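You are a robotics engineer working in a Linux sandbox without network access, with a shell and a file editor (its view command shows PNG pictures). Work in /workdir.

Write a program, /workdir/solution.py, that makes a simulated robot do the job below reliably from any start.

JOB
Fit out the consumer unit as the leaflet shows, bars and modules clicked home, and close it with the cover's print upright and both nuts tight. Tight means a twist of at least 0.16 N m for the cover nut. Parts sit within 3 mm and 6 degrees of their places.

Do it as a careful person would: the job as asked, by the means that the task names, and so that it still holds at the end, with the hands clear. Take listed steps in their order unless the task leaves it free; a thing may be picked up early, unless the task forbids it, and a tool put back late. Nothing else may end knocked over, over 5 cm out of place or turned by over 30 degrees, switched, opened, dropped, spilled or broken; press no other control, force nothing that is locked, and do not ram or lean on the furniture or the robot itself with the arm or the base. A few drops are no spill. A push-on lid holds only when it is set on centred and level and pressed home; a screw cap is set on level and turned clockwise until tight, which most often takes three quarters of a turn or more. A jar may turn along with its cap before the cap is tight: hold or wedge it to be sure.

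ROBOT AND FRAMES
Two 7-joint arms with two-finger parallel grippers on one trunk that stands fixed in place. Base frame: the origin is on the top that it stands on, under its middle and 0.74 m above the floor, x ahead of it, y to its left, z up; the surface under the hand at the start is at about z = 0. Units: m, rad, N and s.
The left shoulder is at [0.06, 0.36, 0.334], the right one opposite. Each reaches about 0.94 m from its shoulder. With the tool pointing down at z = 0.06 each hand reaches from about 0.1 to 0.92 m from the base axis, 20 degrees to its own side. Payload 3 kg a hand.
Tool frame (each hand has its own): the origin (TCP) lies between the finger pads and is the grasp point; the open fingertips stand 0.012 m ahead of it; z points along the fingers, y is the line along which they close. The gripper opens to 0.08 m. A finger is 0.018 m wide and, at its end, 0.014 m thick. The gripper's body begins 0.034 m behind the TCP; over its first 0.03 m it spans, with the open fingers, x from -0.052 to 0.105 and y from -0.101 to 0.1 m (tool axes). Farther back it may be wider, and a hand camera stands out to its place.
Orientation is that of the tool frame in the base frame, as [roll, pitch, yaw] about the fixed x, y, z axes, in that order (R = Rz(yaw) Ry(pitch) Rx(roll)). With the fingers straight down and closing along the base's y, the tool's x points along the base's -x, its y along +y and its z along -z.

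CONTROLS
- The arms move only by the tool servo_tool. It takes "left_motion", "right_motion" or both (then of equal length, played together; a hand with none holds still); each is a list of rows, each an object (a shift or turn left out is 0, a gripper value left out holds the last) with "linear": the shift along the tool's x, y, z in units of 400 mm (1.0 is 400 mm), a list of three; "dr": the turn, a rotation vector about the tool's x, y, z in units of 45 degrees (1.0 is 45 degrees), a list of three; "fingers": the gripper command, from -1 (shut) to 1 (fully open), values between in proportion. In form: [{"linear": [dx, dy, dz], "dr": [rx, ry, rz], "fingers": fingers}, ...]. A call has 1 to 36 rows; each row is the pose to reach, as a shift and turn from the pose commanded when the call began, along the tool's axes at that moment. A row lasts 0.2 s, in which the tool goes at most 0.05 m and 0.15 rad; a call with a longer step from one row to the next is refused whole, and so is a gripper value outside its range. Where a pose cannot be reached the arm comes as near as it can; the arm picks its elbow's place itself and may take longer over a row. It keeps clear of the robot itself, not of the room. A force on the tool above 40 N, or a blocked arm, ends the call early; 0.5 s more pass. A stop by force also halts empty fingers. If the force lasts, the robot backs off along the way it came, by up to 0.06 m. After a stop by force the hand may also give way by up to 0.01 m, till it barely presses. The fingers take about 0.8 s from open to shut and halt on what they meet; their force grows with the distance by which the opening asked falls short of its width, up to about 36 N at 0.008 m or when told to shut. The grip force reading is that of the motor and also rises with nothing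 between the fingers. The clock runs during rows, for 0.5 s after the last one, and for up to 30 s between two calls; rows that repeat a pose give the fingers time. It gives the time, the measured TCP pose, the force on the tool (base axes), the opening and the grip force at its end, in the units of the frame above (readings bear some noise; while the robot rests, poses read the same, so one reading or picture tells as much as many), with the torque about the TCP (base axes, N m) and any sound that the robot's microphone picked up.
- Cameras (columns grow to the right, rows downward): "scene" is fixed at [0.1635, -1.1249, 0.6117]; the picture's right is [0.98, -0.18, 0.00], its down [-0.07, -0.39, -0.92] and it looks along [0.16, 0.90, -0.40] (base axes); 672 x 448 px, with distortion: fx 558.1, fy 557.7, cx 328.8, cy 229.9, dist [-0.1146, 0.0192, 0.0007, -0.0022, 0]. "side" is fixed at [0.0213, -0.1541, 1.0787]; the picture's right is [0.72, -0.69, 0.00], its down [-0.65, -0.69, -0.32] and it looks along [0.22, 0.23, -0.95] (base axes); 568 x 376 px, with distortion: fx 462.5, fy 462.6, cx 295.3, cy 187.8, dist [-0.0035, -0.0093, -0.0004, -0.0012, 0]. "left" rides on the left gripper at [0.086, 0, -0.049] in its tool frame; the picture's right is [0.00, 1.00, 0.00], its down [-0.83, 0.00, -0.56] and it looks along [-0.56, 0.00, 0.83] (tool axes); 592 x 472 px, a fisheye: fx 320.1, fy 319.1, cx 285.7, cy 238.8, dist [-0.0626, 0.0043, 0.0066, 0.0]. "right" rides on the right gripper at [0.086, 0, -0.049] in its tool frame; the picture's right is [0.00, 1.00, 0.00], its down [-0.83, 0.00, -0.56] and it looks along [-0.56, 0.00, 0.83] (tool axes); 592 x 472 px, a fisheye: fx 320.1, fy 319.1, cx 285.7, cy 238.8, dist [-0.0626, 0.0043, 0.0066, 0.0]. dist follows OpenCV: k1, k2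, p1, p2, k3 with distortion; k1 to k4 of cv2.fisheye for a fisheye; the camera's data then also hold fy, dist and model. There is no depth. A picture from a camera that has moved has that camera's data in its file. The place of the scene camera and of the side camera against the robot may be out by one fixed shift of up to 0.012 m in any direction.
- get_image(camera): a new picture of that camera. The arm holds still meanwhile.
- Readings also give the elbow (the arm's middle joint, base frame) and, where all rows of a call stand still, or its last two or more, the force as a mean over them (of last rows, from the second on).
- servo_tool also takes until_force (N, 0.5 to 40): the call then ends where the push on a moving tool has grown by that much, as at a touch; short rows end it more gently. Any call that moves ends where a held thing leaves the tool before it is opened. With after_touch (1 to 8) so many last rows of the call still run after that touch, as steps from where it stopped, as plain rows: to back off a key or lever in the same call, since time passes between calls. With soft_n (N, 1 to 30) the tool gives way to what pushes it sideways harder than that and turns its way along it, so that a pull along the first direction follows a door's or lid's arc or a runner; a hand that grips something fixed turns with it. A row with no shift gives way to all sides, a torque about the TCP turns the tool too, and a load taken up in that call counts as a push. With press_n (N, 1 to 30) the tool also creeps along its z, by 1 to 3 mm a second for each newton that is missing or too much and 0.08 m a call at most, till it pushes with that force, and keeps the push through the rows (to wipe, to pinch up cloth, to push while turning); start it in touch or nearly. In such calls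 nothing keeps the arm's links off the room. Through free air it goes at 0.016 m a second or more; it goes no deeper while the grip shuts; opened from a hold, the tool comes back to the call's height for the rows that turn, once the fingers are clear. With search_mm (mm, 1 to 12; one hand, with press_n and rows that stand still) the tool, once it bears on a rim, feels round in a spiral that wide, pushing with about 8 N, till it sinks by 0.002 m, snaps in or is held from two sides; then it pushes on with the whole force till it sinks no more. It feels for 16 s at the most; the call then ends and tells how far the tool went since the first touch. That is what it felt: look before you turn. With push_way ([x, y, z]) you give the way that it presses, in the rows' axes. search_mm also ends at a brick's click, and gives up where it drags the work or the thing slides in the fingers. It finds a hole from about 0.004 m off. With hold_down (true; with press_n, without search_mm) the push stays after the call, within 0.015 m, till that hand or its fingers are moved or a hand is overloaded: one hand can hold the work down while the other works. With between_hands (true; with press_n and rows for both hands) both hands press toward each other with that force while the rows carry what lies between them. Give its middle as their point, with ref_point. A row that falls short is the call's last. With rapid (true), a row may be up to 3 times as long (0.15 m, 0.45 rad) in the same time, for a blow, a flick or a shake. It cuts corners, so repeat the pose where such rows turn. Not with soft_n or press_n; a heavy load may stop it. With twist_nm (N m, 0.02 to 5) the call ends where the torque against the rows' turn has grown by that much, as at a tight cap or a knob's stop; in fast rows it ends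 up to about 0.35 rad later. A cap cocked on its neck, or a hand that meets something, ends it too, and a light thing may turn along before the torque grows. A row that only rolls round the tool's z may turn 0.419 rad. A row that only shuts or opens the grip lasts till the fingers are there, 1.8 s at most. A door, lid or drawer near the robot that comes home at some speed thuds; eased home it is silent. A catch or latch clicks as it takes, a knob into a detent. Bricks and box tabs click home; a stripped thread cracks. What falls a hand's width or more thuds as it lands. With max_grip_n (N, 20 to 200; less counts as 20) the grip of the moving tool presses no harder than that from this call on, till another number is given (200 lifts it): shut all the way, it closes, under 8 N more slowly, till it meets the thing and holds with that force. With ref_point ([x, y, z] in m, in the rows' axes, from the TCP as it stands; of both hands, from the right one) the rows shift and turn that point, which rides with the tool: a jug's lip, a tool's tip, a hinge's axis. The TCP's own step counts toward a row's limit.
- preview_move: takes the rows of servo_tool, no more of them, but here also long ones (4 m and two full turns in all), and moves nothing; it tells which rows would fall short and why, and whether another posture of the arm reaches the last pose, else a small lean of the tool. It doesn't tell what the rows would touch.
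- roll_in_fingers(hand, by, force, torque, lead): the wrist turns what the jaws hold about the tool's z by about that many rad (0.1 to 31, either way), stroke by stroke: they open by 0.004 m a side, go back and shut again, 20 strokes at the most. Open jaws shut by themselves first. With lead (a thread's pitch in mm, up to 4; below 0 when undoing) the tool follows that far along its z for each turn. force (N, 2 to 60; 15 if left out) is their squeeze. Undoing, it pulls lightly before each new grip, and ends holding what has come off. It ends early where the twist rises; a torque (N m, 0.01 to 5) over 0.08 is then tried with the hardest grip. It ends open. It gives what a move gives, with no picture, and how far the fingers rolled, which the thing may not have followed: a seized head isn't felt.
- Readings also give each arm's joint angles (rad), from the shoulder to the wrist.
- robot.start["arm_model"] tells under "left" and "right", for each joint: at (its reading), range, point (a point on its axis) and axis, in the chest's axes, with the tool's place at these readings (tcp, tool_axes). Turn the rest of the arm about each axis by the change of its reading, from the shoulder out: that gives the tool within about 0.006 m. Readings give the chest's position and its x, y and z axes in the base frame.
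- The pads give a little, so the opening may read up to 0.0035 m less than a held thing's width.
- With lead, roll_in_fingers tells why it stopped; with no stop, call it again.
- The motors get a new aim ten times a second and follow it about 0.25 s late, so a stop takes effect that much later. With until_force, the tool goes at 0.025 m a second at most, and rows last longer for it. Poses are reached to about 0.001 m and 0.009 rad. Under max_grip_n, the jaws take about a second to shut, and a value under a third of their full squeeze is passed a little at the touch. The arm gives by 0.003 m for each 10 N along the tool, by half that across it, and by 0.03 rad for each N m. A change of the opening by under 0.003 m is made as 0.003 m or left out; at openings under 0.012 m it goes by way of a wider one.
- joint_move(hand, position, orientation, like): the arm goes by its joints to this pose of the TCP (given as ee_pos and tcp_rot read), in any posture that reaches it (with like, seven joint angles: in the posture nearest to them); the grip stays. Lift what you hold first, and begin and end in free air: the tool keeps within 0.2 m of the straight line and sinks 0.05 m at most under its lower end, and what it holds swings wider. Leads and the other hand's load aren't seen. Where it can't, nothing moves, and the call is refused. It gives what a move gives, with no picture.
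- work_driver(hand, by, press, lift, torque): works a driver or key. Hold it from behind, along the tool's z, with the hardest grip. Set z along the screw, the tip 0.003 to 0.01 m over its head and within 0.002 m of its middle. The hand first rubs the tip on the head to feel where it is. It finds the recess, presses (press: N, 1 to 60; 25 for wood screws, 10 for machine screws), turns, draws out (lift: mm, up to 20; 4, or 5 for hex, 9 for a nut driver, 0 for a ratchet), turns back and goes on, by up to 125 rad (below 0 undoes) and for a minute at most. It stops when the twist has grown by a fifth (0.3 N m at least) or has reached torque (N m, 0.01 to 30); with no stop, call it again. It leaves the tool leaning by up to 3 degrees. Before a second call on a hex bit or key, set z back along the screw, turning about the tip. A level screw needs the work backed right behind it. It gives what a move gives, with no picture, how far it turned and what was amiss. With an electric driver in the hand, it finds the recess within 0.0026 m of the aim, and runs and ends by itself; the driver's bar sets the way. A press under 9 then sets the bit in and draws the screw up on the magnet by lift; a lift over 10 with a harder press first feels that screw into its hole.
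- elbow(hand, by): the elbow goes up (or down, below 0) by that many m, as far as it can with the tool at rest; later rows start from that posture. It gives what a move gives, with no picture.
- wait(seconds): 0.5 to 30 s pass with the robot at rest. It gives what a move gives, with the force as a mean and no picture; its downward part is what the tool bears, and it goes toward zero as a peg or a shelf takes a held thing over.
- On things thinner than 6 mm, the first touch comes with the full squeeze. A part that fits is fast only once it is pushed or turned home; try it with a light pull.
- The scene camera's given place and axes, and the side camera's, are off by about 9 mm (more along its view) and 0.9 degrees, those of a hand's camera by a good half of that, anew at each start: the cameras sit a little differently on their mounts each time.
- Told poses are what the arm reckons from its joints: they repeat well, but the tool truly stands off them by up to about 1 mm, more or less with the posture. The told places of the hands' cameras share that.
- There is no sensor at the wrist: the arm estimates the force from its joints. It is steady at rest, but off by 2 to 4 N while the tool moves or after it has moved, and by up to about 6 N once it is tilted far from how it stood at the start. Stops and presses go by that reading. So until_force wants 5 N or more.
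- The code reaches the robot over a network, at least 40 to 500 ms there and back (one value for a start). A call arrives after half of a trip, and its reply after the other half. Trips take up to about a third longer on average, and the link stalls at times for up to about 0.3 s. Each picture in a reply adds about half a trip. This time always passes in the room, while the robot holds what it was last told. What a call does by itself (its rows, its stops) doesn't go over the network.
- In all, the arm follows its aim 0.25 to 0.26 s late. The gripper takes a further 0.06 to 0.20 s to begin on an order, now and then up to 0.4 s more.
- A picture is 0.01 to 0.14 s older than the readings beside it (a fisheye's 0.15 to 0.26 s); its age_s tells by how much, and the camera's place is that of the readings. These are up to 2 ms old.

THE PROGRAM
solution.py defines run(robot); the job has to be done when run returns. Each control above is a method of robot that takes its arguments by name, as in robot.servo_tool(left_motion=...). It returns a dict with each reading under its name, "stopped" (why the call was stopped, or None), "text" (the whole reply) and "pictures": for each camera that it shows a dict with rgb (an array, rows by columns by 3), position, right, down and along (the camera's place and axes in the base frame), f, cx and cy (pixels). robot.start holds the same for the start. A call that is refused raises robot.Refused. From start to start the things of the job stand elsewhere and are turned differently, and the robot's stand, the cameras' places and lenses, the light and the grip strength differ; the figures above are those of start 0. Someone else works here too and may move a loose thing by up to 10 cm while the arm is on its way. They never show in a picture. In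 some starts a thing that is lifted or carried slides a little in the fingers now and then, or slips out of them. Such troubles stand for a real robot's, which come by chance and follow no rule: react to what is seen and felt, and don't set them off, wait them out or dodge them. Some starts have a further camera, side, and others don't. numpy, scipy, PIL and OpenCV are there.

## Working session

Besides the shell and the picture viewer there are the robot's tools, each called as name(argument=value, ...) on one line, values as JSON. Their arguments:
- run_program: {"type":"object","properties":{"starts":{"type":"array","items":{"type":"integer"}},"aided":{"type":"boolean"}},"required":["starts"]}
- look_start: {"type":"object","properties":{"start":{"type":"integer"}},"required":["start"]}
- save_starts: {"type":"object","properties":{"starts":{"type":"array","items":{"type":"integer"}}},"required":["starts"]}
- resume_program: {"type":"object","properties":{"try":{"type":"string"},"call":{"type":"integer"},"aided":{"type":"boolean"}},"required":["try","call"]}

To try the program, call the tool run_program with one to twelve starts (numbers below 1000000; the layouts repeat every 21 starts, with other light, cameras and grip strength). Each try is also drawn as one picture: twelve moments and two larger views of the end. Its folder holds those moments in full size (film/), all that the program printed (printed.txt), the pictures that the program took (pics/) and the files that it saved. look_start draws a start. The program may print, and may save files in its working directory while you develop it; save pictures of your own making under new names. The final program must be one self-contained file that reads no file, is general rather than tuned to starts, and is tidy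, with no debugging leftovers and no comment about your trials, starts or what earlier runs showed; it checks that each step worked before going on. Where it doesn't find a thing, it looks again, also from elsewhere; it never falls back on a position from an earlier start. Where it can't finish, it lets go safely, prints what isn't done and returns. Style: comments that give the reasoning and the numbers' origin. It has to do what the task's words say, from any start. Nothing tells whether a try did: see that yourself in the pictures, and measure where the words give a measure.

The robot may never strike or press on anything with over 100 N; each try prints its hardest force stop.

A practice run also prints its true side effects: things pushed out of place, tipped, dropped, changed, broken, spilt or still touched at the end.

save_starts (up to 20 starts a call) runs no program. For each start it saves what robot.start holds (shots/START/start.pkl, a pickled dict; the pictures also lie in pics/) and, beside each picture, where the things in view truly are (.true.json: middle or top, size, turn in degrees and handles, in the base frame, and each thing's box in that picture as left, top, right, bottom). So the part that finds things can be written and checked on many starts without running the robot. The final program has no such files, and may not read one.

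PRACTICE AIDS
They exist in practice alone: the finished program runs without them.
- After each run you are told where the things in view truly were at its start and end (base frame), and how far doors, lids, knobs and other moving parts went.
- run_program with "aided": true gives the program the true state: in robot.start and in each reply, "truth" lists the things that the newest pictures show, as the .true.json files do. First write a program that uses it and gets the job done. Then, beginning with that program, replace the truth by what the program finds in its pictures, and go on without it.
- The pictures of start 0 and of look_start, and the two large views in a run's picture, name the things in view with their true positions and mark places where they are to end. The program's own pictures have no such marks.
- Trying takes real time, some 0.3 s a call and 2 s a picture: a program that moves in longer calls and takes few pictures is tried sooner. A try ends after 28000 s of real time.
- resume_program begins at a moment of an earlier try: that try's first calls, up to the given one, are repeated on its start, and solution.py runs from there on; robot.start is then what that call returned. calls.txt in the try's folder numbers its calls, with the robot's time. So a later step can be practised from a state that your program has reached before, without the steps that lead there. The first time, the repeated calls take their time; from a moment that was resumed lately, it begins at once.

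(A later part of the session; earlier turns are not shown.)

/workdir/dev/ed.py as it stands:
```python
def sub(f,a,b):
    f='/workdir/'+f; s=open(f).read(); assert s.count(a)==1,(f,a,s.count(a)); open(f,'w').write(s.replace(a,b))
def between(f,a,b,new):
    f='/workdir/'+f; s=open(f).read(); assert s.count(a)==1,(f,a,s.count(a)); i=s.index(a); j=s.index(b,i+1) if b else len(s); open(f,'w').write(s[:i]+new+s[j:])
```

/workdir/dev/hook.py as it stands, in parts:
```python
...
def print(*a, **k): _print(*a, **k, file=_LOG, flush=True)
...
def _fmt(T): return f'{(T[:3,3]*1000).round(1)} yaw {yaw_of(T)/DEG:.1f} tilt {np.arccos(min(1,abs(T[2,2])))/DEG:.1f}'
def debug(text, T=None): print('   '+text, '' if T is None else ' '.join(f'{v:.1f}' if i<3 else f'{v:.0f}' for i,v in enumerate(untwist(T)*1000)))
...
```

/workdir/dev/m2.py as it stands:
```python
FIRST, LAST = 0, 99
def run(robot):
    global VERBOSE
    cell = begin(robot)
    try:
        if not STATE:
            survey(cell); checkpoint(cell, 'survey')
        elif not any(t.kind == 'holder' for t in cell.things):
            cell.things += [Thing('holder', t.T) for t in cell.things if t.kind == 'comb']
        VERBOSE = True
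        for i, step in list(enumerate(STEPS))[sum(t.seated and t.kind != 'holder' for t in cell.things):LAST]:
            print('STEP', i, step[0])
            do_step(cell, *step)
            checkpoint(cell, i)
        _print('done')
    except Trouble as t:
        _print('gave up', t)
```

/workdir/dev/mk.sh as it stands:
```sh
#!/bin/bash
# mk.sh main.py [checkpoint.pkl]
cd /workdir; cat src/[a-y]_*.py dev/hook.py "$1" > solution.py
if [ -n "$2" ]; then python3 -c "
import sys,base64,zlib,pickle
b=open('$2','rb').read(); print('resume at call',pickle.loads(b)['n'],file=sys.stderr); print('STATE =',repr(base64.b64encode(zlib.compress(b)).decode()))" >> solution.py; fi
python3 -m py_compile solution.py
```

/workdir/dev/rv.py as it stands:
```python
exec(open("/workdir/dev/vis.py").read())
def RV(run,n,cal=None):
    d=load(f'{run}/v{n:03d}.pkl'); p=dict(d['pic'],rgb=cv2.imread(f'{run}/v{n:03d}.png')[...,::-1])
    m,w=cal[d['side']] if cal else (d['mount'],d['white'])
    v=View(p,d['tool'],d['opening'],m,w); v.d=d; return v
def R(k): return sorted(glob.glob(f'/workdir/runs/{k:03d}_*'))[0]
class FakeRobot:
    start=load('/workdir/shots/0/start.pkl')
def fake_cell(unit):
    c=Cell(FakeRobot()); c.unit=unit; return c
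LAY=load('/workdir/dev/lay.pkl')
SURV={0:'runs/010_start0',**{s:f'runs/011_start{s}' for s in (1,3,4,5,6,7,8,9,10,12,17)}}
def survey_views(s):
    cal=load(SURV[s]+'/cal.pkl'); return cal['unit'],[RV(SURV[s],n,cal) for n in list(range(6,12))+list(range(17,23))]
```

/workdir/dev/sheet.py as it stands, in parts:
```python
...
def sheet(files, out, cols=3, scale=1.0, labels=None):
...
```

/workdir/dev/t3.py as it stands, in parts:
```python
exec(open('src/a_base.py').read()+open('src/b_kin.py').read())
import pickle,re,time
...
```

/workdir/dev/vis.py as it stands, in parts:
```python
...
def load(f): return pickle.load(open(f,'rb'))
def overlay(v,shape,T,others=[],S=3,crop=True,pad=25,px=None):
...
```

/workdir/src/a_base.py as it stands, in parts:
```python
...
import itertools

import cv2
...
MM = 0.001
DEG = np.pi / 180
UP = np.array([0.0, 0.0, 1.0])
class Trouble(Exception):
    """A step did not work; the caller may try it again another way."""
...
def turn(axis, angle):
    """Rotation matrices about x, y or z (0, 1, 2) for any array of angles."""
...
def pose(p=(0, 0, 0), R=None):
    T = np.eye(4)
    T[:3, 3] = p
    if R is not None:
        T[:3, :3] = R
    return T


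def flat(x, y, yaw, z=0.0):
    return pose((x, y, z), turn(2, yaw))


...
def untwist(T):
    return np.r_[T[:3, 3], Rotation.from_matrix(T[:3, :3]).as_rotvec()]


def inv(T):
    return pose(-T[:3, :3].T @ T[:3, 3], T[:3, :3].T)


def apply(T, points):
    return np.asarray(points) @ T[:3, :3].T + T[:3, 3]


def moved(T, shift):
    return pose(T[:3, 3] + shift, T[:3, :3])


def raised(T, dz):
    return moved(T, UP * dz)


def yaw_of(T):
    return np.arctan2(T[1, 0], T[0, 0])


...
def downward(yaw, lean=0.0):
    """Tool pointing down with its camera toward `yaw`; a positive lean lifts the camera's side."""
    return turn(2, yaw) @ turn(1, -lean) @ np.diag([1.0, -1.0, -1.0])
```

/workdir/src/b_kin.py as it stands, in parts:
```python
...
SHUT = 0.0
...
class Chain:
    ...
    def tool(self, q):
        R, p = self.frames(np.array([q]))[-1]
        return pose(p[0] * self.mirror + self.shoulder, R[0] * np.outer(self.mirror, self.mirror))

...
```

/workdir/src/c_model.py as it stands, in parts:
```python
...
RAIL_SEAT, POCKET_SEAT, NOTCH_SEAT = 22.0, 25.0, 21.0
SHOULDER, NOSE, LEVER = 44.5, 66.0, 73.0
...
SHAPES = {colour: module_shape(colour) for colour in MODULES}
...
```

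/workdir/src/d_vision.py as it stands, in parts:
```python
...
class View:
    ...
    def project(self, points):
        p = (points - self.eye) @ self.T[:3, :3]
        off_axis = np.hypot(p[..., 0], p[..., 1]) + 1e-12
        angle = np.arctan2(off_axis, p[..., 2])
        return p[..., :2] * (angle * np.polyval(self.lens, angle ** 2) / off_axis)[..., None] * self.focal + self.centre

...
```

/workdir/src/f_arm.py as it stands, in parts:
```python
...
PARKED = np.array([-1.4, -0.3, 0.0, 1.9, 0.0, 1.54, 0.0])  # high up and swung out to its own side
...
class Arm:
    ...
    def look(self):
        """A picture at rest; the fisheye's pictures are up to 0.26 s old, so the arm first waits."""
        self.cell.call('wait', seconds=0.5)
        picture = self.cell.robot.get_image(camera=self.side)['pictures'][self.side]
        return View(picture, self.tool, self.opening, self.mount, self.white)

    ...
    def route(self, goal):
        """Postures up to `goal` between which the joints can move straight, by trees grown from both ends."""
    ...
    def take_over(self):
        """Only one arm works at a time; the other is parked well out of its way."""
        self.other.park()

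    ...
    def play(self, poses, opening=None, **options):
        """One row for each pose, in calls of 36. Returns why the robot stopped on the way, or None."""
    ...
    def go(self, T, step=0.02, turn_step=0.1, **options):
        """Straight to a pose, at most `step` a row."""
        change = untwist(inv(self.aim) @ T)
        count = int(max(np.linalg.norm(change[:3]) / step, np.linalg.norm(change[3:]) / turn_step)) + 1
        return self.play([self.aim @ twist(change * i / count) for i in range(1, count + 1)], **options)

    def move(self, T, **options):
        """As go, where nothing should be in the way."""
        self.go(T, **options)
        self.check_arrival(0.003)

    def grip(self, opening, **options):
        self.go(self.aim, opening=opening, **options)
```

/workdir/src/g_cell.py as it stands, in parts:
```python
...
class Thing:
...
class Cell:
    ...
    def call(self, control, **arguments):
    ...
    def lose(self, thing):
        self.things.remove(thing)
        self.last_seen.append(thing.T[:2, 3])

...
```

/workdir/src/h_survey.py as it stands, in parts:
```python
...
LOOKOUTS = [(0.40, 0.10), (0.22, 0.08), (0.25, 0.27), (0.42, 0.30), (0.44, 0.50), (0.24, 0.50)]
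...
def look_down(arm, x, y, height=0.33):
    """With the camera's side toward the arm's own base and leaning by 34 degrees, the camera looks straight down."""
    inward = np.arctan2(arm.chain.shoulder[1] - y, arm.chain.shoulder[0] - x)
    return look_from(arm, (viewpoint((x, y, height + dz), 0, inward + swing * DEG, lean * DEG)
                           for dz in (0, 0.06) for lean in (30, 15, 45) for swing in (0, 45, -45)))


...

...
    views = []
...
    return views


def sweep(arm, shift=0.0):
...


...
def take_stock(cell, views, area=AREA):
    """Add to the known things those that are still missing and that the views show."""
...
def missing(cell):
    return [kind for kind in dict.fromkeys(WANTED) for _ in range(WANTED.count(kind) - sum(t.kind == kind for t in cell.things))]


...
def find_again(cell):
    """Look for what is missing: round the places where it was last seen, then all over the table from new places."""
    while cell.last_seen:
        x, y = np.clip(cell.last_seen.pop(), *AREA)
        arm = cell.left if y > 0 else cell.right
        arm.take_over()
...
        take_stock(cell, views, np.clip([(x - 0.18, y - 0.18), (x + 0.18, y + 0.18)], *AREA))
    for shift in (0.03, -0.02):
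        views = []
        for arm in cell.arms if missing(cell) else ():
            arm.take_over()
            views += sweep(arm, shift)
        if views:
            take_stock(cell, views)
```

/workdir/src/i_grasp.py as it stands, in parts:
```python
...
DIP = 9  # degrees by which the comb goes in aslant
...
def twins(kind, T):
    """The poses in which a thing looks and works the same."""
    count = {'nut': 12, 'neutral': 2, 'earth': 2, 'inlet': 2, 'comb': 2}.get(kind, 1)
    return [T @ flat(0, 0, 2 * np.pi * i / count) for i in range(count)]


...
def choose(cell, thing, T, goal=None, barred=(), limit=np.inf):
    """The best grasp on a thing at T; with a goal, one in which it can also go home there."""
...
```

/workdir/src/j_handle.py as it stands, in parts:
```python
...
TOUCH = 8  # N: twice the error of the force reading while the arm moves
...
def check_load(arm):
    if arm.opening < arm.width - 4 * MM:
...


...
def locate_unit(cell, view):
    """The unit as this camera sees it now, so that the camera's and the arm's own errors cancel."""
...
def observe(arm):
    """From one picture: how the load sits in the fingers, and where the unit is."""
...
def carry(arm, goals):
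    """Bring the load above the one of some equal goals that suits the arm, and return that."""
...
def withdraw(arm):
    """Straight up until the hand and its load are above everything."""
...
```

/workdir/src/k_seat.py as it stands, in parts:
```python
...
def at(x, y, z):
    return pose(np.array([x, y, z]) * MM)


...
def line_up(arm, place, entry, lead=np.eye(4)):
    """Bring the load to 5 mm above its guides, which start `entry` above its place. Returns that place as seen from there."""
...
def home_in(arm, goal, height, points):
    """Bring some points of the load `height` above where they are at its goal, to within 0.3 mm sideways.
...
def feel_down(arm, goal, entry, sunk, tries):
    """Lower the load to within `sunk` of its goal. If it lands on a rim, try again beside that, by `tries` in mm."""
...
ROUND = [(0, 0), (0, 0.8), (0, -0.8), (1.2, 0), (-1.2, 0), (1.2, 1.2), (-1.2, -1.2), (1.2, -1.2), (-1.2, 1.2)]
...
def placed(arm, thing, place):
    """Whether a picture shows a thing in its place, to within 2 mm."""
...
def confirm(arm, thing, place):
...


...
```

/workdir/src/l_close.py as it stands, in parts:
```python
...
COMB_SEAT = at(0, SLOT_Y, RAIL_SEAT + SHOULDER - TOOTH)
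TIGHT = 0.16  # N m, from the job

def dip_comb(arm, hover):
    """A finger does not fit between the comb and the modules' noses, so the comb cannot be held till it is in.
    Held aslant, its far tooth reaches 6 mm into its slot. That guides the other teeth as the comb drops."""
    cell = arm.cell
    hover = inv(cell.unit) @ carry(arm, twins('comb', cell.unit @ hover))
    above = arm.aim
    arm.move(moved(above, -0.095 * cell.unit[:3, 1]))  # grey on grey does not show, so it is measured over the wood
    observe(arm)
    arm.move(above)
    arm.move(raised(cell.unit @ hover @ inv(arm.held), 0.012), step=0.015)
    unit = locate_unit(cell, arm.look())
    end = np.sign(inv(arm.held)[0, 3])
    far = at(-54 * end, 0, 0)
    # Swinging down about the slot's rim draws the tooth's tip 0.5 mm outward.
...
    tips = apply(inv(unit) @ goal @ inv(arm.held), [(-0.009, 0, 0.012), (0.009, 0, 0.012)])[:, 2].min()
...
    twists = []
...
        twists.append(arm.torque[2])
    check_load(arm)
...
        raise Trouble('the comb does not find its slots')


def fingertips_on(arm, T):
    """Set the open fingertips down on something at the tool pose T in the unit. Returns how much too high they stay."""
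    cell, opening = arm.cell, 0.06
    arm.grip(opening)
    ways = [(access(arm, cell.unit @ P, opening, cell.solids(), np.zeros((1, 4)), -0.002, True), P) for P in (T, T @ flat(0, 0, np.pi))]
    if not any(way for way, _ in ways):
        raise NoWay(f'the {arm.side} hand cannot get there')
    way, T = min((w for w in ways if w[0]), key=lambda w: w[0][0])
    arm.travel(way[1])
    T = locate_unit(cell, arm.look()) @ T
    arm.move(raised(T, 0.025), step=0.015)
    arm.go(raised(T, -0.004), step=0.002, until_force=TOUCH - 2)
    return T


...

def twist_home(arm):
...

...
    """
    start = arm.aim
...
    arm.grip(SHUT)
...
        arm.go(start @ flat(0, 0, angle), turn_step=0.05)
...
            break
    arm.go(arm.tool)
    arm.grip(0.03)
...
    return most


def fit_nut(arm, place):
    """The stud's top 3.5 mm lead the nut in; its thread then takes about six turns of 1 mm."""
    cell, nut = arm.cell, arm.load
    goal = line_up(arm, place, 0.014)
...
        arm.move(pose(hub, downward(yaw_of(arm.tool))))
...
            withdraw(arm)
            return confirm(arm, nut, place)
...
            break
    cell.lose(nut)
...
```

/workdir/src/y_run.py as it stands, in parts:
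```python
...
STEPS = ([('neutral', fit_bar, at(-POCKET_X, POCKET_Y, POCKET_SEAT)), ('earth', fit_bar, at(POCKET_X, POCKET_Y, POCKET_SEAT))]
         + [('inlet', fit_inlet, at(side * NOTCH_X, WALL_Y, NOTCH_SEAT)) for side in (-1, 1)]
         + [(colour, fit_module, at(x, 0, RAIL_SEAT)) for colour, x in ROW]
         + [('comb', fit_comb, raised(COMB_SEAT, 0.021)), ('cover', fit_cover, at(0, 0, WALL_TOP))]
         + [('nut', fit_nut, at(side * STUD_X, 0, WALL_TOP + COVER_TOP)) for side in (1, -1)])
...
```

```bash
cd /workdir; cat > /tmp/e.py <<'E'
exec(open('dev/ed.py').read())
between('src/l_close.py','def watch(','def fingertips_on(','''def dip_comb(arm, hover):
    """A finger does not fit between the comb and the modules' noses, so the comb cannot be held till it is in.
    Held aslant, its far tooth reaches 6 mm into its slot. That guides the other teeth as the comb drops."""
    cell = arm.cell
    hover = inv(cell.unit) @ carry(arm, twins('comb', cell.unit @ hover))
    above = arm.aim
    arm.move(moved(above, -0.095 * cell.unit[:3, 1]))  # grey on grey does not show, so it is measured over the wood
    observe(arm)
    arm.move(above)
    arm.move(raised(cell.unit @ hover @ inv(arm.held), 0.012), step=0.015)
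    unit = locate_unit(cell, arm.look())
    end = np.sign(inv(arm.held)[0, 3])
    far = at(-54 * end, 0, 0)
    # Swinging down about the slot's rim draws the tooth's tip 0.5 mm outward.
    goal = unit @ hover @ at(0.5 * end + (0, 1.3, -1.3)[arm.load.tries % 3], 0, 0) @ far @ pose(R=turn(1, -end * DIP * DEG)) @ inv(far)
    tips = apply(inv(unit) @ goal @ inv(arm.held), [(-0.009, 0, 0.012), (0.009, 0, 0.012)])[:, 2].min()
    T = home_in(arm, raised(goal, (RAIL_SEAT + NOSE + 1) * MM - tips), 0.009, far[None, :3, 3]) @ inv(arm.held)
    across = unit[:3, 1] * MM
    # The tooth has 0.85 mm of play. Weaving from side to side, it also finds its slot from twice as far.
    weave = [(0, 7), (0, 5.5), (0, 4.5), (1, 4.2), (1.8, 4), (0.6, 3.7), (-0.6, 3.4), (-1.8, 3), (-0.6, 2.6), (0, 2), (0, 1), (0, 0)]
    blocked = arm.play([moved(T, y * across + z * MM * UP) for y, z in weave], until_force=TOUCH + 4)
    twists = []
    for y in () if blocked else (2.2, -2.2, 0):
        arm.go(moved(T, y * across), step=0.001)
        twists.append(arm.torque[2])
    check_load(arm)
    debug(f'comb twists {twists} {arm.opening}', inv(T) @ arm.tool)
    # In its slot, the tooth 92 mm from the fingers resists those sidesteps with some 3 N each.
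    if blocked or abs(twists[0] - twists[1]) < 0.25:
        raise Trouble('the comb does not find its slots')


''')
sub('src/l_close.py','''    debug('comb placed', None); placed(arm.other, comb, COMB_SEAT)
    arm.take_over()
''','')
between('src/l_close.py','def twist_home(',None,'''def twist_home(arm):
    """A stroke with the hardest grip. Returns the greatest twist that the nut bore, as a mean of three readings.

    The jaws ride over the knurl's twelve corners at 0.3 to 0.4 N m; the stroke ends before that, or spans one corner.
    """
    start = arm.aim
    arm.move(start @ flat(0, 0, -0.75), turn_step=0.3)
    idle, twists, most = arm.torque[2], [0, 0], 0
    arm.grip(SHUT)
    for angle in np.linspace(-0.7, 0, 18):
        arm.go(start @ flat(0, 0, angle), turn_step=0.05)
        twists.append(arm.torque[2] - max(idle, 0))
        most = max(most, np.mean(twists[-3:]))
        if most > 1.7 * TIGHT:
            break
    arm.go(arm.tool)
    arm.grip(0.03)
    debug(f'twist {idle:.2f} {arm.torque[2]:.2f} {np.round(twists[2:], 2)}')
    return most


def fit_nut(arm, place):
    """The stud's top 3.5 mm lead the nut in; its thread then takes about six turns of 1 mm."""
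    cell, nut = arm.cell, arm.load
    goal = line_up(arm, place, 0.014)
    feel_down(arm, home_in(arm, raised(goal, 0.006), 0.006, np.zeros((1, 3))), 0.004, 0.0018, ROUND)
    # The fingers sweep all round the stud, so their tips stay 2.5 mm above the modules' levers.
    hub = moved(goal, (RAIL_SEAT + LEVER + 2.5 + 12) * MM * UP - place[2, 3] * UP)[:3, 3]
    arm.load, nut.T, rolled = None, cell.unit @ place, 0
    for _ in range(20):
        stroke = cell.call('roll_in_fingers', hand=arm.side, by=6.3, lead=1, torque=0.08)['fingers rolled']
        debug(f'rolled {stroke} {_fmt(arm.tool)} {arm.opening}')
        rolled, arm.aim = rolled + stroke, arm.tool
        arm.move(pose(hub, downward(yaw_of(arm.tool))))
        # The twist reads within 0.04 N m.
        if (stroke < 6 or rolled > 7 * 6.3) and twist_home(arm) > TIGHT + 0.04:
            withdraw(arm)
            return confirm(arm, nut, place)
        if rolled > 12 * 6.3:
            break
    cell.lose(nut)
    raise Trouble('the nut does not get tight')
''')
sub('src/h_survey.py','''def sweep(arm, shift=0.0):
    return [look_down(arm, x + shift, (y + shift) * np.sign(arm.chain.shoulder[1])) for x, y in LOOKOUTS]
''','''def looks_down(arm, places, height=0.33):
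    """Views from those of some places that the arm can get to."""
    views = []
    for x, y in places:
        with contextlib.suppress(NoWay):
            views.append(look_down(arm, x, y, height))
    return views


def sweep(arm, shift=0.0):
    return looks_down(arm, [(x + shift, (y + shift) * np.sign(arm.chain.shoulder[1])) for x, y in LOOKOUTS])
''')
sub('src/h_survey.py',"views = [look_down(arm, max(x + dx, 0.25), y + dy, 0.3) for dx, dy in ((0.05, 0), (-0.03, 0.07), (-0.03, -0.07))]","views = looks_down(arm, [(max(x + dx, 0.25), y + dy) for dx, dy in ((0.05, 0), (-0.03, 0.07), (-0.03, -0.07))], 0.3)")
sub('src/a_base.py','import itertools\n','import contextlib\nimport itertools\n')
E
python3 /tmp/e.py; grep -n "def watch\|def pivoted\|def dip_comb\|def twist_home\|def fit_nut" src/l_close.py; dev/mk.sh dev/m2.py runs/023_start1/ck_14.pkl
```

```text
9:def dip_comb(arm, hover):
83:def twist_home(arm):
104:def fit_nut(arm, place):resume at call 663
```

resume_program(try="023_start1", call=663, aided=true)

```text
start 1: the program ran to its end; ended at 1794 s after 796 calls; force stops 0; side effects: none; picture: runs/031_start1/film.png
truly, at the start (base frame, m): cable inlet middle [0.179, 0.039, 0.012], turned -79.0 degrees; cable inlet middle [0.204, -0.055, 0.012], turned -119.0 degrees; comb busbar middle [0.485, -0.22, 0.015], turned -90.0 degrees; consumer unit cover middle [0.379, 0.387, 0.028], turned -88.0 degrees; neutral bar middle [0.17, 0.242, 0.011], turned -56.0 degrees; earth bar middle [0.221, 0.338, 0.011], turned -115.0 degrees; red main switch middle [0.393, -0.284, 0.037], turned -80.0 degrees; yellow trip switch middle [0.396, -0.162, 0.037], turned -87.0 degrees; purple marked breaker middle [0.22, -0.301, 0.037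], turned -81.0 degrees; blue marked breaker middle [0.184, -0.128, 0.037], turned -83.0 degrees; blue marked breaker middle [0.239, -0.354, 0.037], turned -84.0 degrees; black marked breaker middle [0.183, -0.242, 0.037], turned -92.0 degrees; green marked breaker middle [0.364, -0.444, 0.037], turned -91.0 degrees; green marked breaker middle [0.297, -0.143, 0.037], turned -117.0 degrees; stair timer module middle [0.385, -0.207, 0.035], turned -93.0 degrees; blank module middle [0.368, -0.344, 0.033], turned -98.0 degrees
truly, at the end (base frame, m): cable inlet middle [0.272, -0.01, 0.033], turned -90.0 degrees; cable inlet middle [0.272, 0.11, 0.033], turned 89.0 degrees; comb busbar middle [0.324, 0.049, 0.067], turned 90.0 degrees; consumer unit cover middle [0.361, 0.05, 0.073], turned -90.0 degrees; neutral bar middle [0.422, 0.11, 0.036], turned -90.0 degrees; earth bar middle [0.422, -0.01, 0.036], turned -90.0 degrees; red main switch middle [0.36, 0.149, 0.059], turned -90.0 degrees; yellow trip switch middle [0.36, 0.113, 0.059], turned -90.0 degrees; purple marked breaker middle [0.36, 0.086, 0.059], turned -90.0 degrees; blue marked breaker middle [0.36, 0.068, 0.059], turned -90.0 degrees; blue marked breaker middle [0.36, 0.05, 0.059], turned -90.0 degrees; black marked breaker middle [0.36, 0.032, 0.059], turned -90.0 degrees; green marked breaker middle [0.36, -0.004, 0.059], turned -90.0 degrees; green marked breaker middle [0.36, 0.014, 0.059], turned -90.0 degrees; stair timer module middle [0.36, -0.022, 0.057], turned -90.0 degrees; blank module middle [0.36, -0.04, 0.055], turned -90.0 degrees
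gave up the nut could not be fitted
```

```bash
cd /workdir; cat runs/031_*/log.txt | grep -v "slid\|unit 0\|home" | cut -c1-170
```

```text
STEP 15 comb
   choice ('right', 3) cost 20 q [-0.4  0.1  0.6  2.6  0.2  0.4  1.6] [ 484.  -258.4   30.9] yaw 89.9 tilt 9.0 
   v76   sight comb 1.00 -0.5 1.0 -0.0 0 -0 2
   v77   held comb 0.99 -0.2 0.4 -0.0 -1 -1 2
   comb twists [np.float64(-0.19), np.float64(0.09), np.float64(-0.09)] 0.0071 -0.0 1.0 0.4 3 2 -0
   [1002] servo r 325.4 51.2 89.8 F -1 -2 0 w60.2  touch
   touch 0.4 0.8 -0.6 0 3 2
== checkpoint 15 after call 707 clock 1004 cpu 8
STEP 16 cover
   choice ('left', 3) cost 14 q [-0.1 -0.1  0.   2.8  0.   0.5 -1.6] [439.  389.1  52.5] yaw 92.4 tilt 0.0 
   v80   sight cover 0.89 0.6 -0.0 0.3 -2 1 -1
   v81   held cover 0.78 0.0 -0.0 -0.1 0 -0 0
   v82   held cover 0.88 0.0 0.0 -0.2 -1 0 0
   [1048] servo l 420.5 49.9 97.3 F -2 0 5 w11.9  
   touch 0 0 0.4 0.4 0.8 0 -2 2
   placed 0.92 -0.4 0.7 -0.2 3 -8 5
== checkpoint 16 after call 741 clock 1052 cpu 17
STEP 17 nut
   choice ('right', 3) cost 9 q [ 0.1  0.1  0.   2.7  0.   0.4 -0. ] [ 477.3 -326.9   22.5] yaw -173.0 tilt 0.0 
   v84   sight nut 0.97 1.0 0.8 -0.0 -0 -0 52
   v85   held nut 0.44 -0.0 -0.0 -0.0 0 -0 -0
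   v86   held nut 0.95 0.0 0.1 0.1 -0 0 -0
   [1103] servo r 355.2 -86.2 118.2 F -1 -1 1 w19.0  touch
   touch 0 0 0.5 -0.1 5.6 -1 -2 2
   [1106] servo r 356.7 -87.1 118.3 F 0 -1 0 w19.0  touch
   touch 0 0.8 -1.2 -0.9 5.7 3 5 1
   [1109] servo r 354.7 -86.3 118.2 F 0 -1 0 w19.0  touch
   touch 0 -0.8 0.6 0.4 5.6 -1 -2 1
   [1112] servo r 355.1 -87.7 118.0 F 0 -1 -1 w19.0  touch
   touch 1.2 0 -0.8 0.7 5.4 -1 -2 1
   [1114] servo r 355.0 -84.9 117.9 F 0 -1 1 w19.0  touch
   touch -1.2 0 1.6 -0.5 5.3 3 4 1
   [1117] servo r 356.3 -88.2 117.8 F 0 -1 2 w19.0  touch
   touch 1.2 1.2 -1.8 -0.0 5.2 -0 -2 -0
   [1120] servo r 354.6 -86.0 118.1 F 0 0 1 w19.0  touch
   touch -1.2 -1.2 0.9 0.3 5.5 -0 -2 -0
   [1123] servo r 354.0 -87.1 117.8 F -1 -1 0 w19.0  touch
   touch 1.2 -1.2 0.1 1.4 5.2 2 5 1
   [1126] servo r 356.9 -85.7 117.8 F -1 -1 2 w19.0  touch
   touch -1.2 1.2 0.0 -1.8 5.2 -0 -1 -6
nut: the nut does not go in
   v87   held nut 1.00 -0.0 -0.0 -0.1 0 -0 0
   v88   held nut 1.00 -0.1 -0.0 -0.2 -0 -0 0
   [1144] servo r 355.2 -86.3 117.5 F 0 -1 1 w19.0  touch
   touch 0 0 0.0 -0.2 5.1 0 1 2
   [1147] servo r 356.3 -86.2 117.5 F 0 -1 1 w19.0  touch
   touch 0 0.8 -0.4 -1.2 5.1 0 1 2
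   [1149] servo r 353.5 -86.3 117.3 F -1 0 0 w19.0  touch
   touch 0 -0.8 0.8 1.3 4.9 0 1 -7
   [1152] servo r 355.4 -87.6 117.2 F -1 0 2 w19.0  touch
   touch 1.2 0 -1.0 0.2 4.8 -3 -8 2
   [1155] servo r 355.1 -85.7 117.2 F -1 -1 0 w19.0  touch
   touch -1.2 0 0.6 -0.4 4.8 0 1 2
   [1158] servo r 356.2 -87.6 117.1 F 0 0 0 w19.0  touch
   touch 1.2 1.2 -1.6 -0.4 4.7 0 1 2
   [1160] servo r 353.8 -84.7 117.0 F 0 -1 1 w19.0  touch
   touch -1.2 -1.2 2.1 0.2 4.6 0 1 -7
   [1164] servo r 353.6 -88.1 116.0 F -1 0 1 w19.0  touch
   touch 1.2 -1.2 -0.7 2.1 3.6 0 1 2
   [1166] servo r 357.0 -85.6 116.6 F -1 -1 1 w19.0  touch
   touch -1.2 1.2 -0.3 -2.1 4.2 0 1 2
nut: the nut does not go in
   v89   held nut 0.99 -0.0 0.0 -0.0 -0 -0 -0
   v90   held nut 0.96 -0.1 0.0 -0.1 -0 -0 -0
   [1185] servo r 355.4 -86.2 116.7 F 1 -1 1 w19.0  touch
   touch 0 0 -0.0 -0.4 4.5 0 1 2
   [1188] servo r 355.1 -86.4 116.5 F -1 -1 2 w19.0  touch
   touch 0 0.8 -0.1 -0.1 4.3 0 1 2
   [1190] servo r 354.7 -86.5 116.5 F 0 0 1 w19.0  touch
   touch 0 -0.8 0.0 0.3 4.3 0 1 -7
   [1193] servo r 354.8 -87.7 116.3 F -1 -1 1 w19.0  touch
   touch 1.2 0 -1.0 0.8 4.1 0 1 2
   [1196] servo r 355.5 -85.3 116.2 F -1 -1 0 w19.0  touch
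   touch -1.2 0 0.7 -1.0 4.0 0 1 2
   [1199] servo r 356.2 -87.4 116.1 F 0 0 1 w19.0  touch
   touch 1.2 1.2 -1.3 -0.6 3.9 -3 -7 2
   [1202] servo r 353.8 -85.4 116.0 F -1 -1 1 w19.0  touch
   touch -1.2 -1.2 1.5 0.6 3.8 1 1 2
   [1205] servo r 353.8 -87.9 115.4 F -2 0 1 w19.0  touch
   touch 1.2 -1.2 -0.8 1.8 3.2 0 1 -7
   [1208] servo r 356.1 -85.0 116.1 F 0 0 0 w19.0  touch
   touch -1.2 1.2 0.7 -1.6 3.9 0 1 2
nut: the nut does not go in
   v91   held nut 0.89 -0.1 0.0 -0.2 -0 -0 -0
   v92   held nut 0.98 -0.0 0.0 -0.0 -0 -0 -0
   [1238] servo r 354.7 -86.4 116.1 F -1 0 0 w19.0  touch
   touch 0 0 0.4 -0.2 4.0 4 -1 -0
   [1242] servo r 355.9 -87.0 116.0 F 0 0 1 w19.0  touch
   touch 0 0.8 -0.8 -1.2 4.0 -5 2 -0
   [1244] servo r 353.9 -86.3 116.0 F -1 0 1 w19.0  touch
   touch 0 -0.8 0.8 0.4 3.9 4 -1 -0
   [1247] servo r 354.1 -88.7 114.6 F 0 0 0 w19.0  touch
   touch 1.2 0 -1.3 1.4 2.5 4 -1 -0
   [1250] servo r 355.0 -84.7 116.0 F -1 0 1 w19.0  touch
   touch -1.2 0 1.6 -1.5 3.9 -3 2 -0
   [1254] servo r 355.1 -88.8 115.1 F -1 -1 0 w19.0  touch
   touch 1.2 1.2 -2.0 0.5 3.0 -3 2 -0
   [1256] servo r 353.9 -85.7 115.8 F 0 -1 2 w19.0  touch
   touch -1.2 -1.2 1.5 0.0 3.7 -0 -8 0
   touch 1.2 -1.2 -0.2 1.8 -1.2 4 -1 -0
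   [1279] roll_ r 352.9 -88.8 108.2 F -1 0 1 w0.0  the grip shut on nothing
   rolled 1.047 [352.9 -88.8 108.2] yaw -30.2 tilt 0.1 0.0 
   twist 0.02 0.02 [-0.07 -0.06 -0.09  0.04  0.08  0.04  0.03  0.09  0.04 -0.04 -0.06  0.01  0.02  0.07  0.07 -0.04  0.04  0.01] 
   [1301] roll_ r 360.0 -82.5 108.7 F -1 0 1 w0.0  the jaws are shut, and hold nothing
   rolled 0.0 [360.  -82.5 108.7] yaw -30.3 tilt 0.1 0.0 
   twist 0.06 0.02 [-0.03 -0.17 -0.1  -0.06 -0.1  -0.05 -0.07 -0.05 -0.09  0.   -0.05 -0.11 -0.12 -0.07 -0.03 -0.07 -0.13 -0.03] 
   [1323] roll_ r 359.4 -83.9 108.9 F 0 0 1 w0.0  the jaws are shut, and hold nothing
   rolled 0.0 [359.4 -83.9 108.9] yaw -30.0 tilt 0.2 0.0 
   twist -0.07 -0.01 [-0.08 -0.09 -0.08 -0.05 -0.02 -0.02 -0.07  0.01  0.    0.05 -0.07 -0.1  -0.01  0.02  0.    0.06  0.06 -0.01] 
   [1345] roll_ r 358.9 -83.9 109.1 F 0 0 0 w0.0  the jaws are shut, and hold nothing
   rolled 0.0 [358.9 -83.9 109.1] yaw -29.9 tilt 0.2 0.0 
   twist -0.08 -0.05 [-0.08 -0.08 -0.08 -0.07 -0.03  0.06 -0.05  0.01 -0.03  0.01  0.03  0.02 -0.01  0.03  0.09  0.03  0.04 -0.05] 
   [1367] roll_ r 359.3 -83.6 109.2 F -1 -1 0 w0.0  the jaws are shut, and hold nothing
   rolled 0.0 [359.3 -83.6 109.2] yaw -30.0 tilt 0.2 0.0 
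   twist -0.10 0.05 [ 0.   -0.02 -0.1  -0.07 -0.1  -0.06 -0.02 -0.02 -0.01 -0.03  0.02  0.09  0.13  0.09  0.09  0.    0.02  0.05] 
   [1389] roll_ r 359.2 -83.8 109.6 F -1 0 1 w0.0  the jaws are shut, and hold nothing
   rolled 0.0 [359.2 -83.8 109.6] yaw -30.0 tilt 0.2 0.0 
   twist 0.08 -0.08 [-0.04 -0.05 -0.02 -0.07 -0.02 -0.05 -0.09 -0.04 -0.05  0.02  0.05 -0.03 -0.08 -0.08 -0.05 -0.06 -0.09 -0.14] 
   [1412] roll_ r 359.5 -83.4 109.5 F -1 0 1 w0.0  the jaws are shut, and hold nothing
   rolled 0.0 [359.5 -83.4 109.5] yaw -30.7 tilt 0.1 0.0 
   twist 0.02 0.00 [ 0.    0.01  0.05  0.04  0.02  0.07  0.01  0.01 -0.14 -0.05 -0.01  0.06  0.03  0.   -0.03  0.02  0.02  0.06] 
   [1434] roll_ r 359.2 -84.0 110.0 F -1 0 0 w0.0  the jaws are shut, and hold nothing
   rolled 0.0 [359.2 -84.  110. ] yaw -30.3 tilt 0.1 0.0 
   twist 0.06 0.01 [ 0.02 -0.06  0.02  0.09  0.   -0.04  0.04  0.02  0.05  0.02 -0.05 -0.14 -0.06 -0.08 -0.02 -0.04 -0.07 -0.05] 
   [1456] roll_ r 359.0 -84.1 109.2 F 0 -1 1 w0.0  the jaws are shut, and hold nothing
   rolled 0.0 [359.  -84.1 109.2] yaw -29.8 tilt 0.2 0.0 
   twist 0.08 -0.05 [-0.04 -0.02 -0.07 -0.09 -0.06 -0.1  -0.12 -0.05 -0.11 -0.09 -0.11 -0.06 -0.07 -0.09 -0.07 -0.04 -0.06 -0.13] 
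   [1478] roll_ r 359.2 -83.8 109.6 F -1 0 1 w0.0  the jaws are shut, and hold nothing
   rolled 0.0 [359.2 -83.8 109.6] yaw -29.8 tilt 0.1 0.0 
   twist -0.07 0.09 [-0.09 -0.06 -0.05 -0.02  0.05  0.03 -0.01 -0.01 -0.03  0.02  0.01  0.04  0.09  0.06 -0.07 -0.07  0.    0.09] 
   [1500] roll_ r 359.7 -84.4 109.4 F 0 0 1 w0.0  the jaws are shut, and hold nothing
   rolled 0.0 [359.7 -84.4 109.4] yaw -29.9 tilt 0.2 0.0 
   twist -0.03 -0.06 [ 0.01 -0.06 -0.05 -0.06 -0.03  0.08 -0.02  0.   -0.02  0.04 -0.04 -0.03 -0.02 -0.07 -0.12 -0.13 -0.1  -0.06] 
   [1523] roll_ r 359.3 -83.6 110.7 F 0 0 0 w0.0  the jaws are shut, and hold nothing
   rolled 0.0 [359.3 -83.6 110.7] yaw -30.0 tilt 0.3 0.0 
   twist 0.08 0.02 [-0.09 -0.04 -0.03 -0.07 -0.07 -0.07 -0.08 -0.09 -0.1  -0.11 -0.08 -0.06 -0.11 -0.11 -0.12 -0.1  -0.11 -0.06] 
   [1545] roll_ r 359.8 -84.1 109.7 F -1 0 0 w0.0  the jaws are shut, and hold nothing
   rolled 0.0 [359.8 -84.1 109.7] yaw -29.9 tilt 0.1 0.0 
   twist 0.05 0.07 [ 0.08 -0.09 -0.08 -0.05 -0.07 -0.07 -0.07 -0.02 -0.03 -0.1  -0.13  0.02  0.04 -0.01 -0.04 -0.03 -0.04  0.03] 
   [1567] roll_ r 359.8 -83.7 109.1 F -1 0 0 w0.0  the jaws are shut, and hold nothing
   rolled 0.0 [359.8 -83.7 109.1] yaw -29.8 tilt 0.1 0.0 
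   twist 0.08 -0.04 [-0.06 -0.09 -0.04 -0.07 -0.11 -0.1  -0.09 -0.12 -0.05 -0.09 -0.08 -0.17 -0.08 -0.13 -0.17 -0.02 -0.02 -0.11] 
   [1589] roll_ r 359.8 -83.6 109.1 F 0 0 1 w0.0  the jaws are shut, and hold nothing
   rolled 0.0 [359.8 -83.6 109.1] yaw -29.8 tilt 0.2 0.0 
   twist 0.02 0.05 [ 0.02  0.02  0.02 -0.04  0.    0.03  0.01  0.02  0.03  0.   -0.05  0.02  0.05 -0.04  0.   -0.09 -0.11  0.03] 
   [1611] roll_ r 358.9 -83.6 109.3 F -1 0 1 w0.0  the jaws are shut, and hold nothing
   rolled 0.0 [358.9 -83.6 109.3] yaw -29.8 tilt 0.2 0.0 
   twist -0.07 0.00 [ 0.06  0.16  0.11  0.05  0.09  0.07  0.08  0.02  0.07 -0.05  0.    0.08  0.1   0.05  0.06  0.05  0.02  0.  ] 
   [1633] roll_ r 359.6 -83.2 109.2 F -2 0 0 w0.0  the jaws are shut, and hold nothing
   rolled 0.0 [359.6 -83.2 109.2] yaw -29.7 tilt 0.1 0.0 
   twist 0.09 0.04 [-0.1  -0.02  0.02 -0.02 -0.07 -0.04 -0.06 -0.06 -0.04 -0.01  0.01  0.02  0.02 -0.02  0.01 -0.08 -0.01 -0.06] 
   [1655] roll_ r 359.1 -83.6 109.0 F 0 1 0 w0.0  the jaws are shut, and hold nothing
   rolled 0.0 [359.1 -83.6 109. ] yaw -29.9 tilt 0.3 0.0 
   twist 0.15 0.03 [-0.07 -0.12 -0.08 -0.14 -0.15 -0.17 -0.07 -0.17 -0.12 -0.09 -0.08 -0.07 -0.07 -0.09 -0.14 -0.15 -0.21 -0.12] 
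   [1677] roll_ r 359.8 -84.3 109.6 F 0 -1 0 w0.0  the jaws are shut, and hold nothing
   rolled 0.0 [359.8 -84.3 109.6] yaw -29.8 tilt 0.3 0.0 
   twist 0.05 -0.03 [-0.02 -0.04 -0.04 -0.03  0.   -0.07 -0.05 -0.02  0.   -0.08  0.05  0.03  0.05 -0.1  -0.08 -0.1  -0.11 -0.08] 
   [1700] roll_ r 359.7 -83.8 109.3 F 0 0 1 w0.0  the jaws are shut, and hold nothing
   rolled 0.0 [359.7 -83.8 109.3] yaw -30.7 tilt 0.2 0.0 
   twist 0.02 0.05 [-0.01 -0.05 -0.04 -0.02  0.    0.11  0.08  0.05 -0.01  0.03  0.06  0.09  0.07  0.01  0.07  0.04  0.02  0.01] 
nut: the nut does not get tight
   v93   v94   v95   v96   v97   v98   v99   v100   v101   v102   v103   v104   v105   v106nut: no hand can get at the nut
nut: no hand can get at the nut
```

```bash
cd /workdir; grep -A7 "v84" runs/031_*/log.txt | cut -c1-120; cat > dev/t41.py <<'E'
exec(open('/workdir/dev/rv.py').read())
ims=[]
v=RV(R(31),86); held=v.d['load'][1]; print(untwist(held@np.diag([1,-1,-1,1.]))*1000, held)
v0=RV(R(31),85); h0=v0.d['load'][1]
ims=[overlay(v0,SHAPES['nut'],v0.tool@h0,px=400,pad=45),overlay(v,SHAPES['nut'],v.tool@held,px=400,pad=45)]
v2=RV(R(29),87); ims.append(overlay(v2,SHAPES['nut'],v2.tool@v2.d['load'][1],px=400,pad=45))
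sheet(ims,'/workdir/view/a.png',3,labels=['85','86','ok87'])
print([t for t in v.d['truth'] if 'nut' in t['name']], v.tool[:3,3])
E
python3 dev/t41.py
```

```text
   v84   sight nut 0.97 1.0 0.8 -0.0 -0 -0 52
   v85   held nut 0.44 -0.0 -0.0 -0.0 0 -0 -0
   slid nut 0.97 -4.7 0.1 1.5 -0 2 -0
   unit 0.87 -0.2 0.1 0.0 -0 1 -0
   v86   held nut 0.95 0.0 0.1 0.1 -0 0 -0
   slid nut 0.97 0.1 0.2 0.2 -0 -9 -0
   unit 0.82 -0.2 -0.1 -0.1 0 0 0
   home 0.0 -0.4 -0.1 5 1 0
[  -4.6024    0.1315   23.9832    1.8252    2.0681 1570.7382] [[ 0.0001  1.     -0.0025 -0.0046]
 [ 1.     -0.0001 -0.0002  0.0001]
 [-0.0002 -0.0025 -1.      0.024 ]
 [ 0.      0.      0.      1.    ]]
[] [ 0.3554 -0.0862  0.1253]
```

View /workdir/view/a.png

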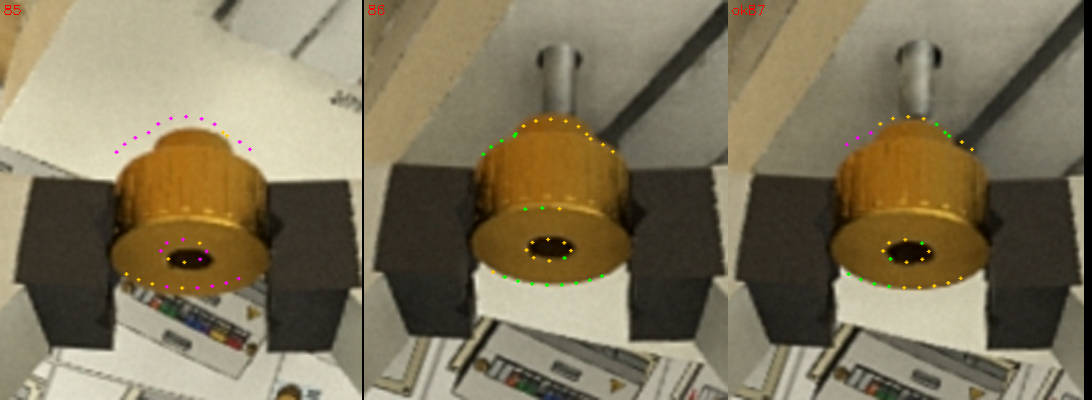

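```bash
cd /workdir; cat > dev/t42.py <<'E'
exec(open('/workdir/dev/rv.py').read())
d=load(R(31)+'/v106.pkl'); c=fake_cell(d['unit']); c.things=[Thing(k,T) for k,T,s in d['things']]
for t,(k,T,s) in zip(c.things,d['things']): t.seated=s
print([(t.kind,t.T[:3,3].round(3)) for t in c.things if not t.seated], d['side'], d['q'])
print([(t['centre'],t['tilt']) for n in range(93,107) for t in load(R(31)+f'/v{n:03d}.pkl')['truth'] if 'nut' in t['name']])
nut=[t for t in c.things if not t.seated][0]
ch=choose(c,nut,nut.T,c.unit@STEPS[17][2],limit=65); print(ch and (ch.cost,ch.key[1:]))
sheet([R(31)+f'/v{n:03d}.png' for n in (93,94,95)],'/workdir/view/a.png',3,0.7)
E
python3 dev/t42.py; tail -5 runs/031_*/calls.txt; grep -c . runs/031_*/log.txt; grep "!!" runs/031_*/log.txt | head -3
```

```text
[('nut', array([ 0.586, -0.307,  0.   ]))] right [-0.654 -0.239 -0.026  2.534 -0.003  1.37   0.003]
[]
(np.float64(11.847473738705467), ('right', 7))
1455 1780.9 s get_image
1456 1787.0 s wait
1457 1788.1 s wait
1458 1792.5 s wait
1459 1793.6 s wait
206
```

View /workdir/view/a.png

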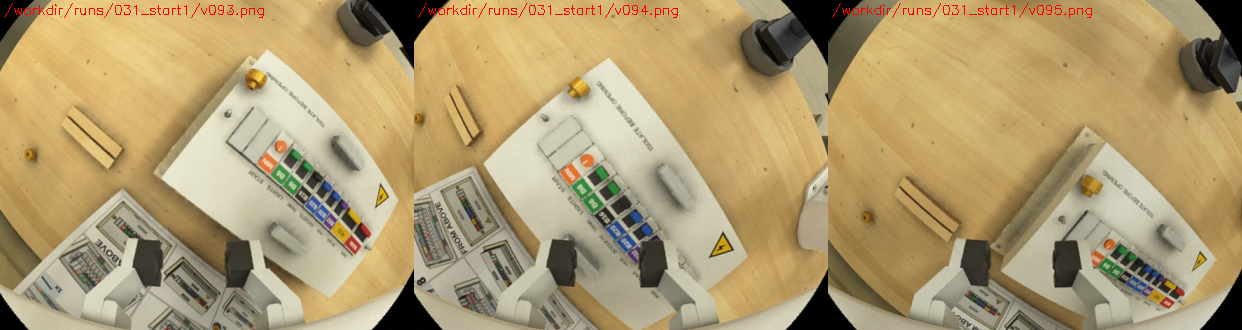

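```bash
cd /workdir; cat >> dev/t42.py <<'E'
print([(n,load(R(31)+f'/v{n:03d}.pkl')['side'][0]) for n in range(93,107)])
c.right.q=d['q']; c.left.q=PARKED; c.right.opening=d['opening']
t=time.time(); print(c.right.route(ch.posture), time.time()-t)
E
python3 dev/t42.py | tail -3; sed -n '1405,1460p' runs/031_*/calls.txt | awk '{printf "%s:%s ", $2,$4}'; grep -n "nut:" runs/031_*/log.txt | cut -c1-200
```

```text
(np.float64(11.847473738705467), ('right', 7))
[(93, 'r'), (94, 'r'), (95, 'r'), (96, 'l'), (97, 'l'), (98, 'l'), (99, 'l'), (100, 'l'), (101, 'l'), (102, 'r'), (103, 'r'), (104, 'r'), (105, 'r'), (106, 'r')]
[array([ 0.0997,  0.3107, -0.    ,  2.3021, -0.    ,  0.5288,  0.2044])] 0.01353144645690918
1718.5:servo_tool 1719.5:wait 1720.6:wait 1721.8:servo_tool 1725.2:joint_move 1726.3:wait 1726.4:get_image 1727.6:joint_move 1728.7:wait 1728.7:get_image 1730.4:joint_move 1731.4:wait 1731.5:get_image 1733.8:joint_move 1736.9:joint_move 1740.0:joint_move 1742.3:joint_move 1743.4:wait 1743.5:get_image 1745.8:joint_move 1746.9:wait 1747.0:get_image 1748.9:joint_move 1750.0:wait 1750.0:get_image 1751.8:joint_move 1752.8:wait 1752.9:get_image 1754.7:joint_move 1755.7:wait 1755.8:get_image 1757.6:joint_move 1758.7:wait 1758.8:get_image 1760.9:joint_move 1764.7:joint_move 1766.8:joint_move 1767.8:wait 1767.9:get_image 1770.3:joint_move 1771.3:wait 1771.4:get_image 1773.5:joint_move 1774.5:wait 1774.6:get_image 1776.4:joint_move 1777.5:wait 1777.5:get_image 1779.7:joint_move 1780.8:wait 1780.9:get_image 1787.0:wait 1788.1:wait 1792.5:wait 1793.6:wait 64:nut: the nut does not go in
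90:nut: the nut does not go in
116:nut: the nut does not go in
204:nut: the nut does not get tight
205:   v93   v94   v95   v96   v97   v98   v99   v100   v101   v102   v103   v104   v105   v106nut: no hand can get at the nut
206:nut: no hand can get at the nut
```

```bash
cd /workdir; cat >> dev/t42.py <<'E'
take_stock(c,[RV(R(31),n) for n in range(96,107)])
for t in c.things:
    if not t.seated:
        ch=choose(c,t,t.T,c.unit@STEPS[17][2],limit=65); print(t.kind,t.T[:3,3],ch and (ch.cost,ch.key[1:]))
print(missing(c))
E
python3 dev/t42.py | tail -3; grep -n "choice" runs/031_*/log.txt | tail -2
```

```text
nut [ 0.5856 -0.3075  0.    ] None
nut [ 0.5832 -0.3077  0.    ] None
[]
19:   choice ('left', 3) cost 14 q [-0.1 -0.1  0.   2.8  0.   0.5 -1.6] [439.  389.1  52.5] yaw 92.4 tilt 0.0 
35:   choice ('right', 3) cost 9 q [ 0.1  0.1  0.   2.7  0.   0.4 -0. ] [ 477.3 -326.9   22.5] yaw -173.0 tilt 0.0 
```

```bash
cd /workdir; ls runs/020_start0/v*.png | tail -3; python3 - <<'E'
exec(open('/workdir/dev/rv.py').read())
import re
for run,ns in (('runs/020_start0',None),('runs/022_start2',range(72,80))):
    fs=sorted(glob.glob(run+'/v*.pkl'))
    for f in (fs[-8:] if ns is None else [f'{run}/v{n:03d}.pkl' for n in ns]):
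        d=load(f); print(f[-8:-4],d['side'][0],d['tool'][:3,3].round(2),d['load'] and d['load'][0],len(d['things']),[(t['name'][:6],t['centre'],t['tilt']) for t in d['truth'] if t.get('tilt',0)>5])
E
```

```text
runs/020_start0/v052.png
runs/020_start0/v053.png
runs/020_start0/v054.png
v047 l [0.33 0.29 0.24] None 18 [('red ma', [0.317, 0.106, 0.04], 92)]
v048 l [0.5  0.33 0.24] None 18 [('red ma', [0.317, 0.106, 0.04], 92)]
v049 l [0.52 0.55 0.24] None 18 [('red ma', [0.317, 0.106, 0.04], 92)]
v050 l [0.31 0.56 0.24] None 18 [('red ma', [0.317, 0.106, 0.04], 92)]
v051 r [ 0.47 -0.1   0.24] None 18 [('red ma', [0.317, 0.106, 0.04], 92)]
v052 r [ 0.28 -0.07  0.24] None 18 [('red ma', [0.317, 0.106, 0.04], 92)]
v053 r [ 0.33 -0.29  0.24] None 18 [('red ma', [0.317, 0.106, 0.04], 92)]
v054 r [ 0.5  -0.33  0.24] None 18 [('red ma', [0.317, 0.106, 0.04], 92)]
v072 l [ 0.35 -0.35  0.15] None 19 []
v073 r [ 0.45 -0.35  0.21] None 18 [('green ', [0.411, -0.412, 0.023], 65), ('blank ', [0.404, -0.454, 0.009], 90)]
v074 r [ 0.37 -0.27  0.22] None 18 [('green ', [0.411, -0.412, 0.023], 65), ('blank ', [0.404, -0.454, 0.009], 90)]
v075 r [ 0.37 -0.43  0.21] None 18 [('green ', [0.411, -0.412, 0.023], 65), ('blank ', [0.404, -0.454, 0.009], 90)]
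v076 l [0.47 0.1  0.24] None 18 [('green ', [0.411, -0.412, 0.023], 65), ('blank ', [0.404, -0.454, 0.009], 90)]
v077 l [0.28 0.07 0.24] None 18 [('green ', [0.411, -0.412, 0.023], 65), ('blank ', [0.404, -0.454, 0.009], 90)]
v078 l [0.33 0.29 0.24] None 18 [('green ', [0.411, -0.412, 0.023], 65), ('blank ', [0.404, -0.454, 0.009], 90)]
v079 l [0.5  0.33 0.24] None 18 [('green ', [0.411, -0.412, 0.023], 65), ('blank ', [0.404, -0.454, 0.009], 90)]
```

```bash
cd /workdir; cat > dev/t43.py <<'E'
exec(open('/workdir/dev/rv.py').read())
def crop(v,p,r=90,S=2):
    u=v.project(np.array([p]))[0].astype(int); im=cv2.copyMakeBorder(v.rgb[...,::-1].astype(np.uint8),r,r,r,r,0)
    u=np.clip(u,0,[591,471]); return cv2.resize(im[u[1]:u[1]+2*r,u[0]:u[0]+2*r],None,fx=S,fy=S,interpolation=cv2.INTER_CUBIC)
ims=[crop(RV('runs/020_start0',n),(0.317,0.106,0.04)) for n in (45,46,47)]+[crop(RV('runs/022_start2',n),(0.41,-0.43,0.02)) for n in (73,74,75)]
sheet(ims,'/workdir/view/a.png',3,labels=list('abcdef'))
E
python3 dev/t43.py
```

```text
(no output)
```

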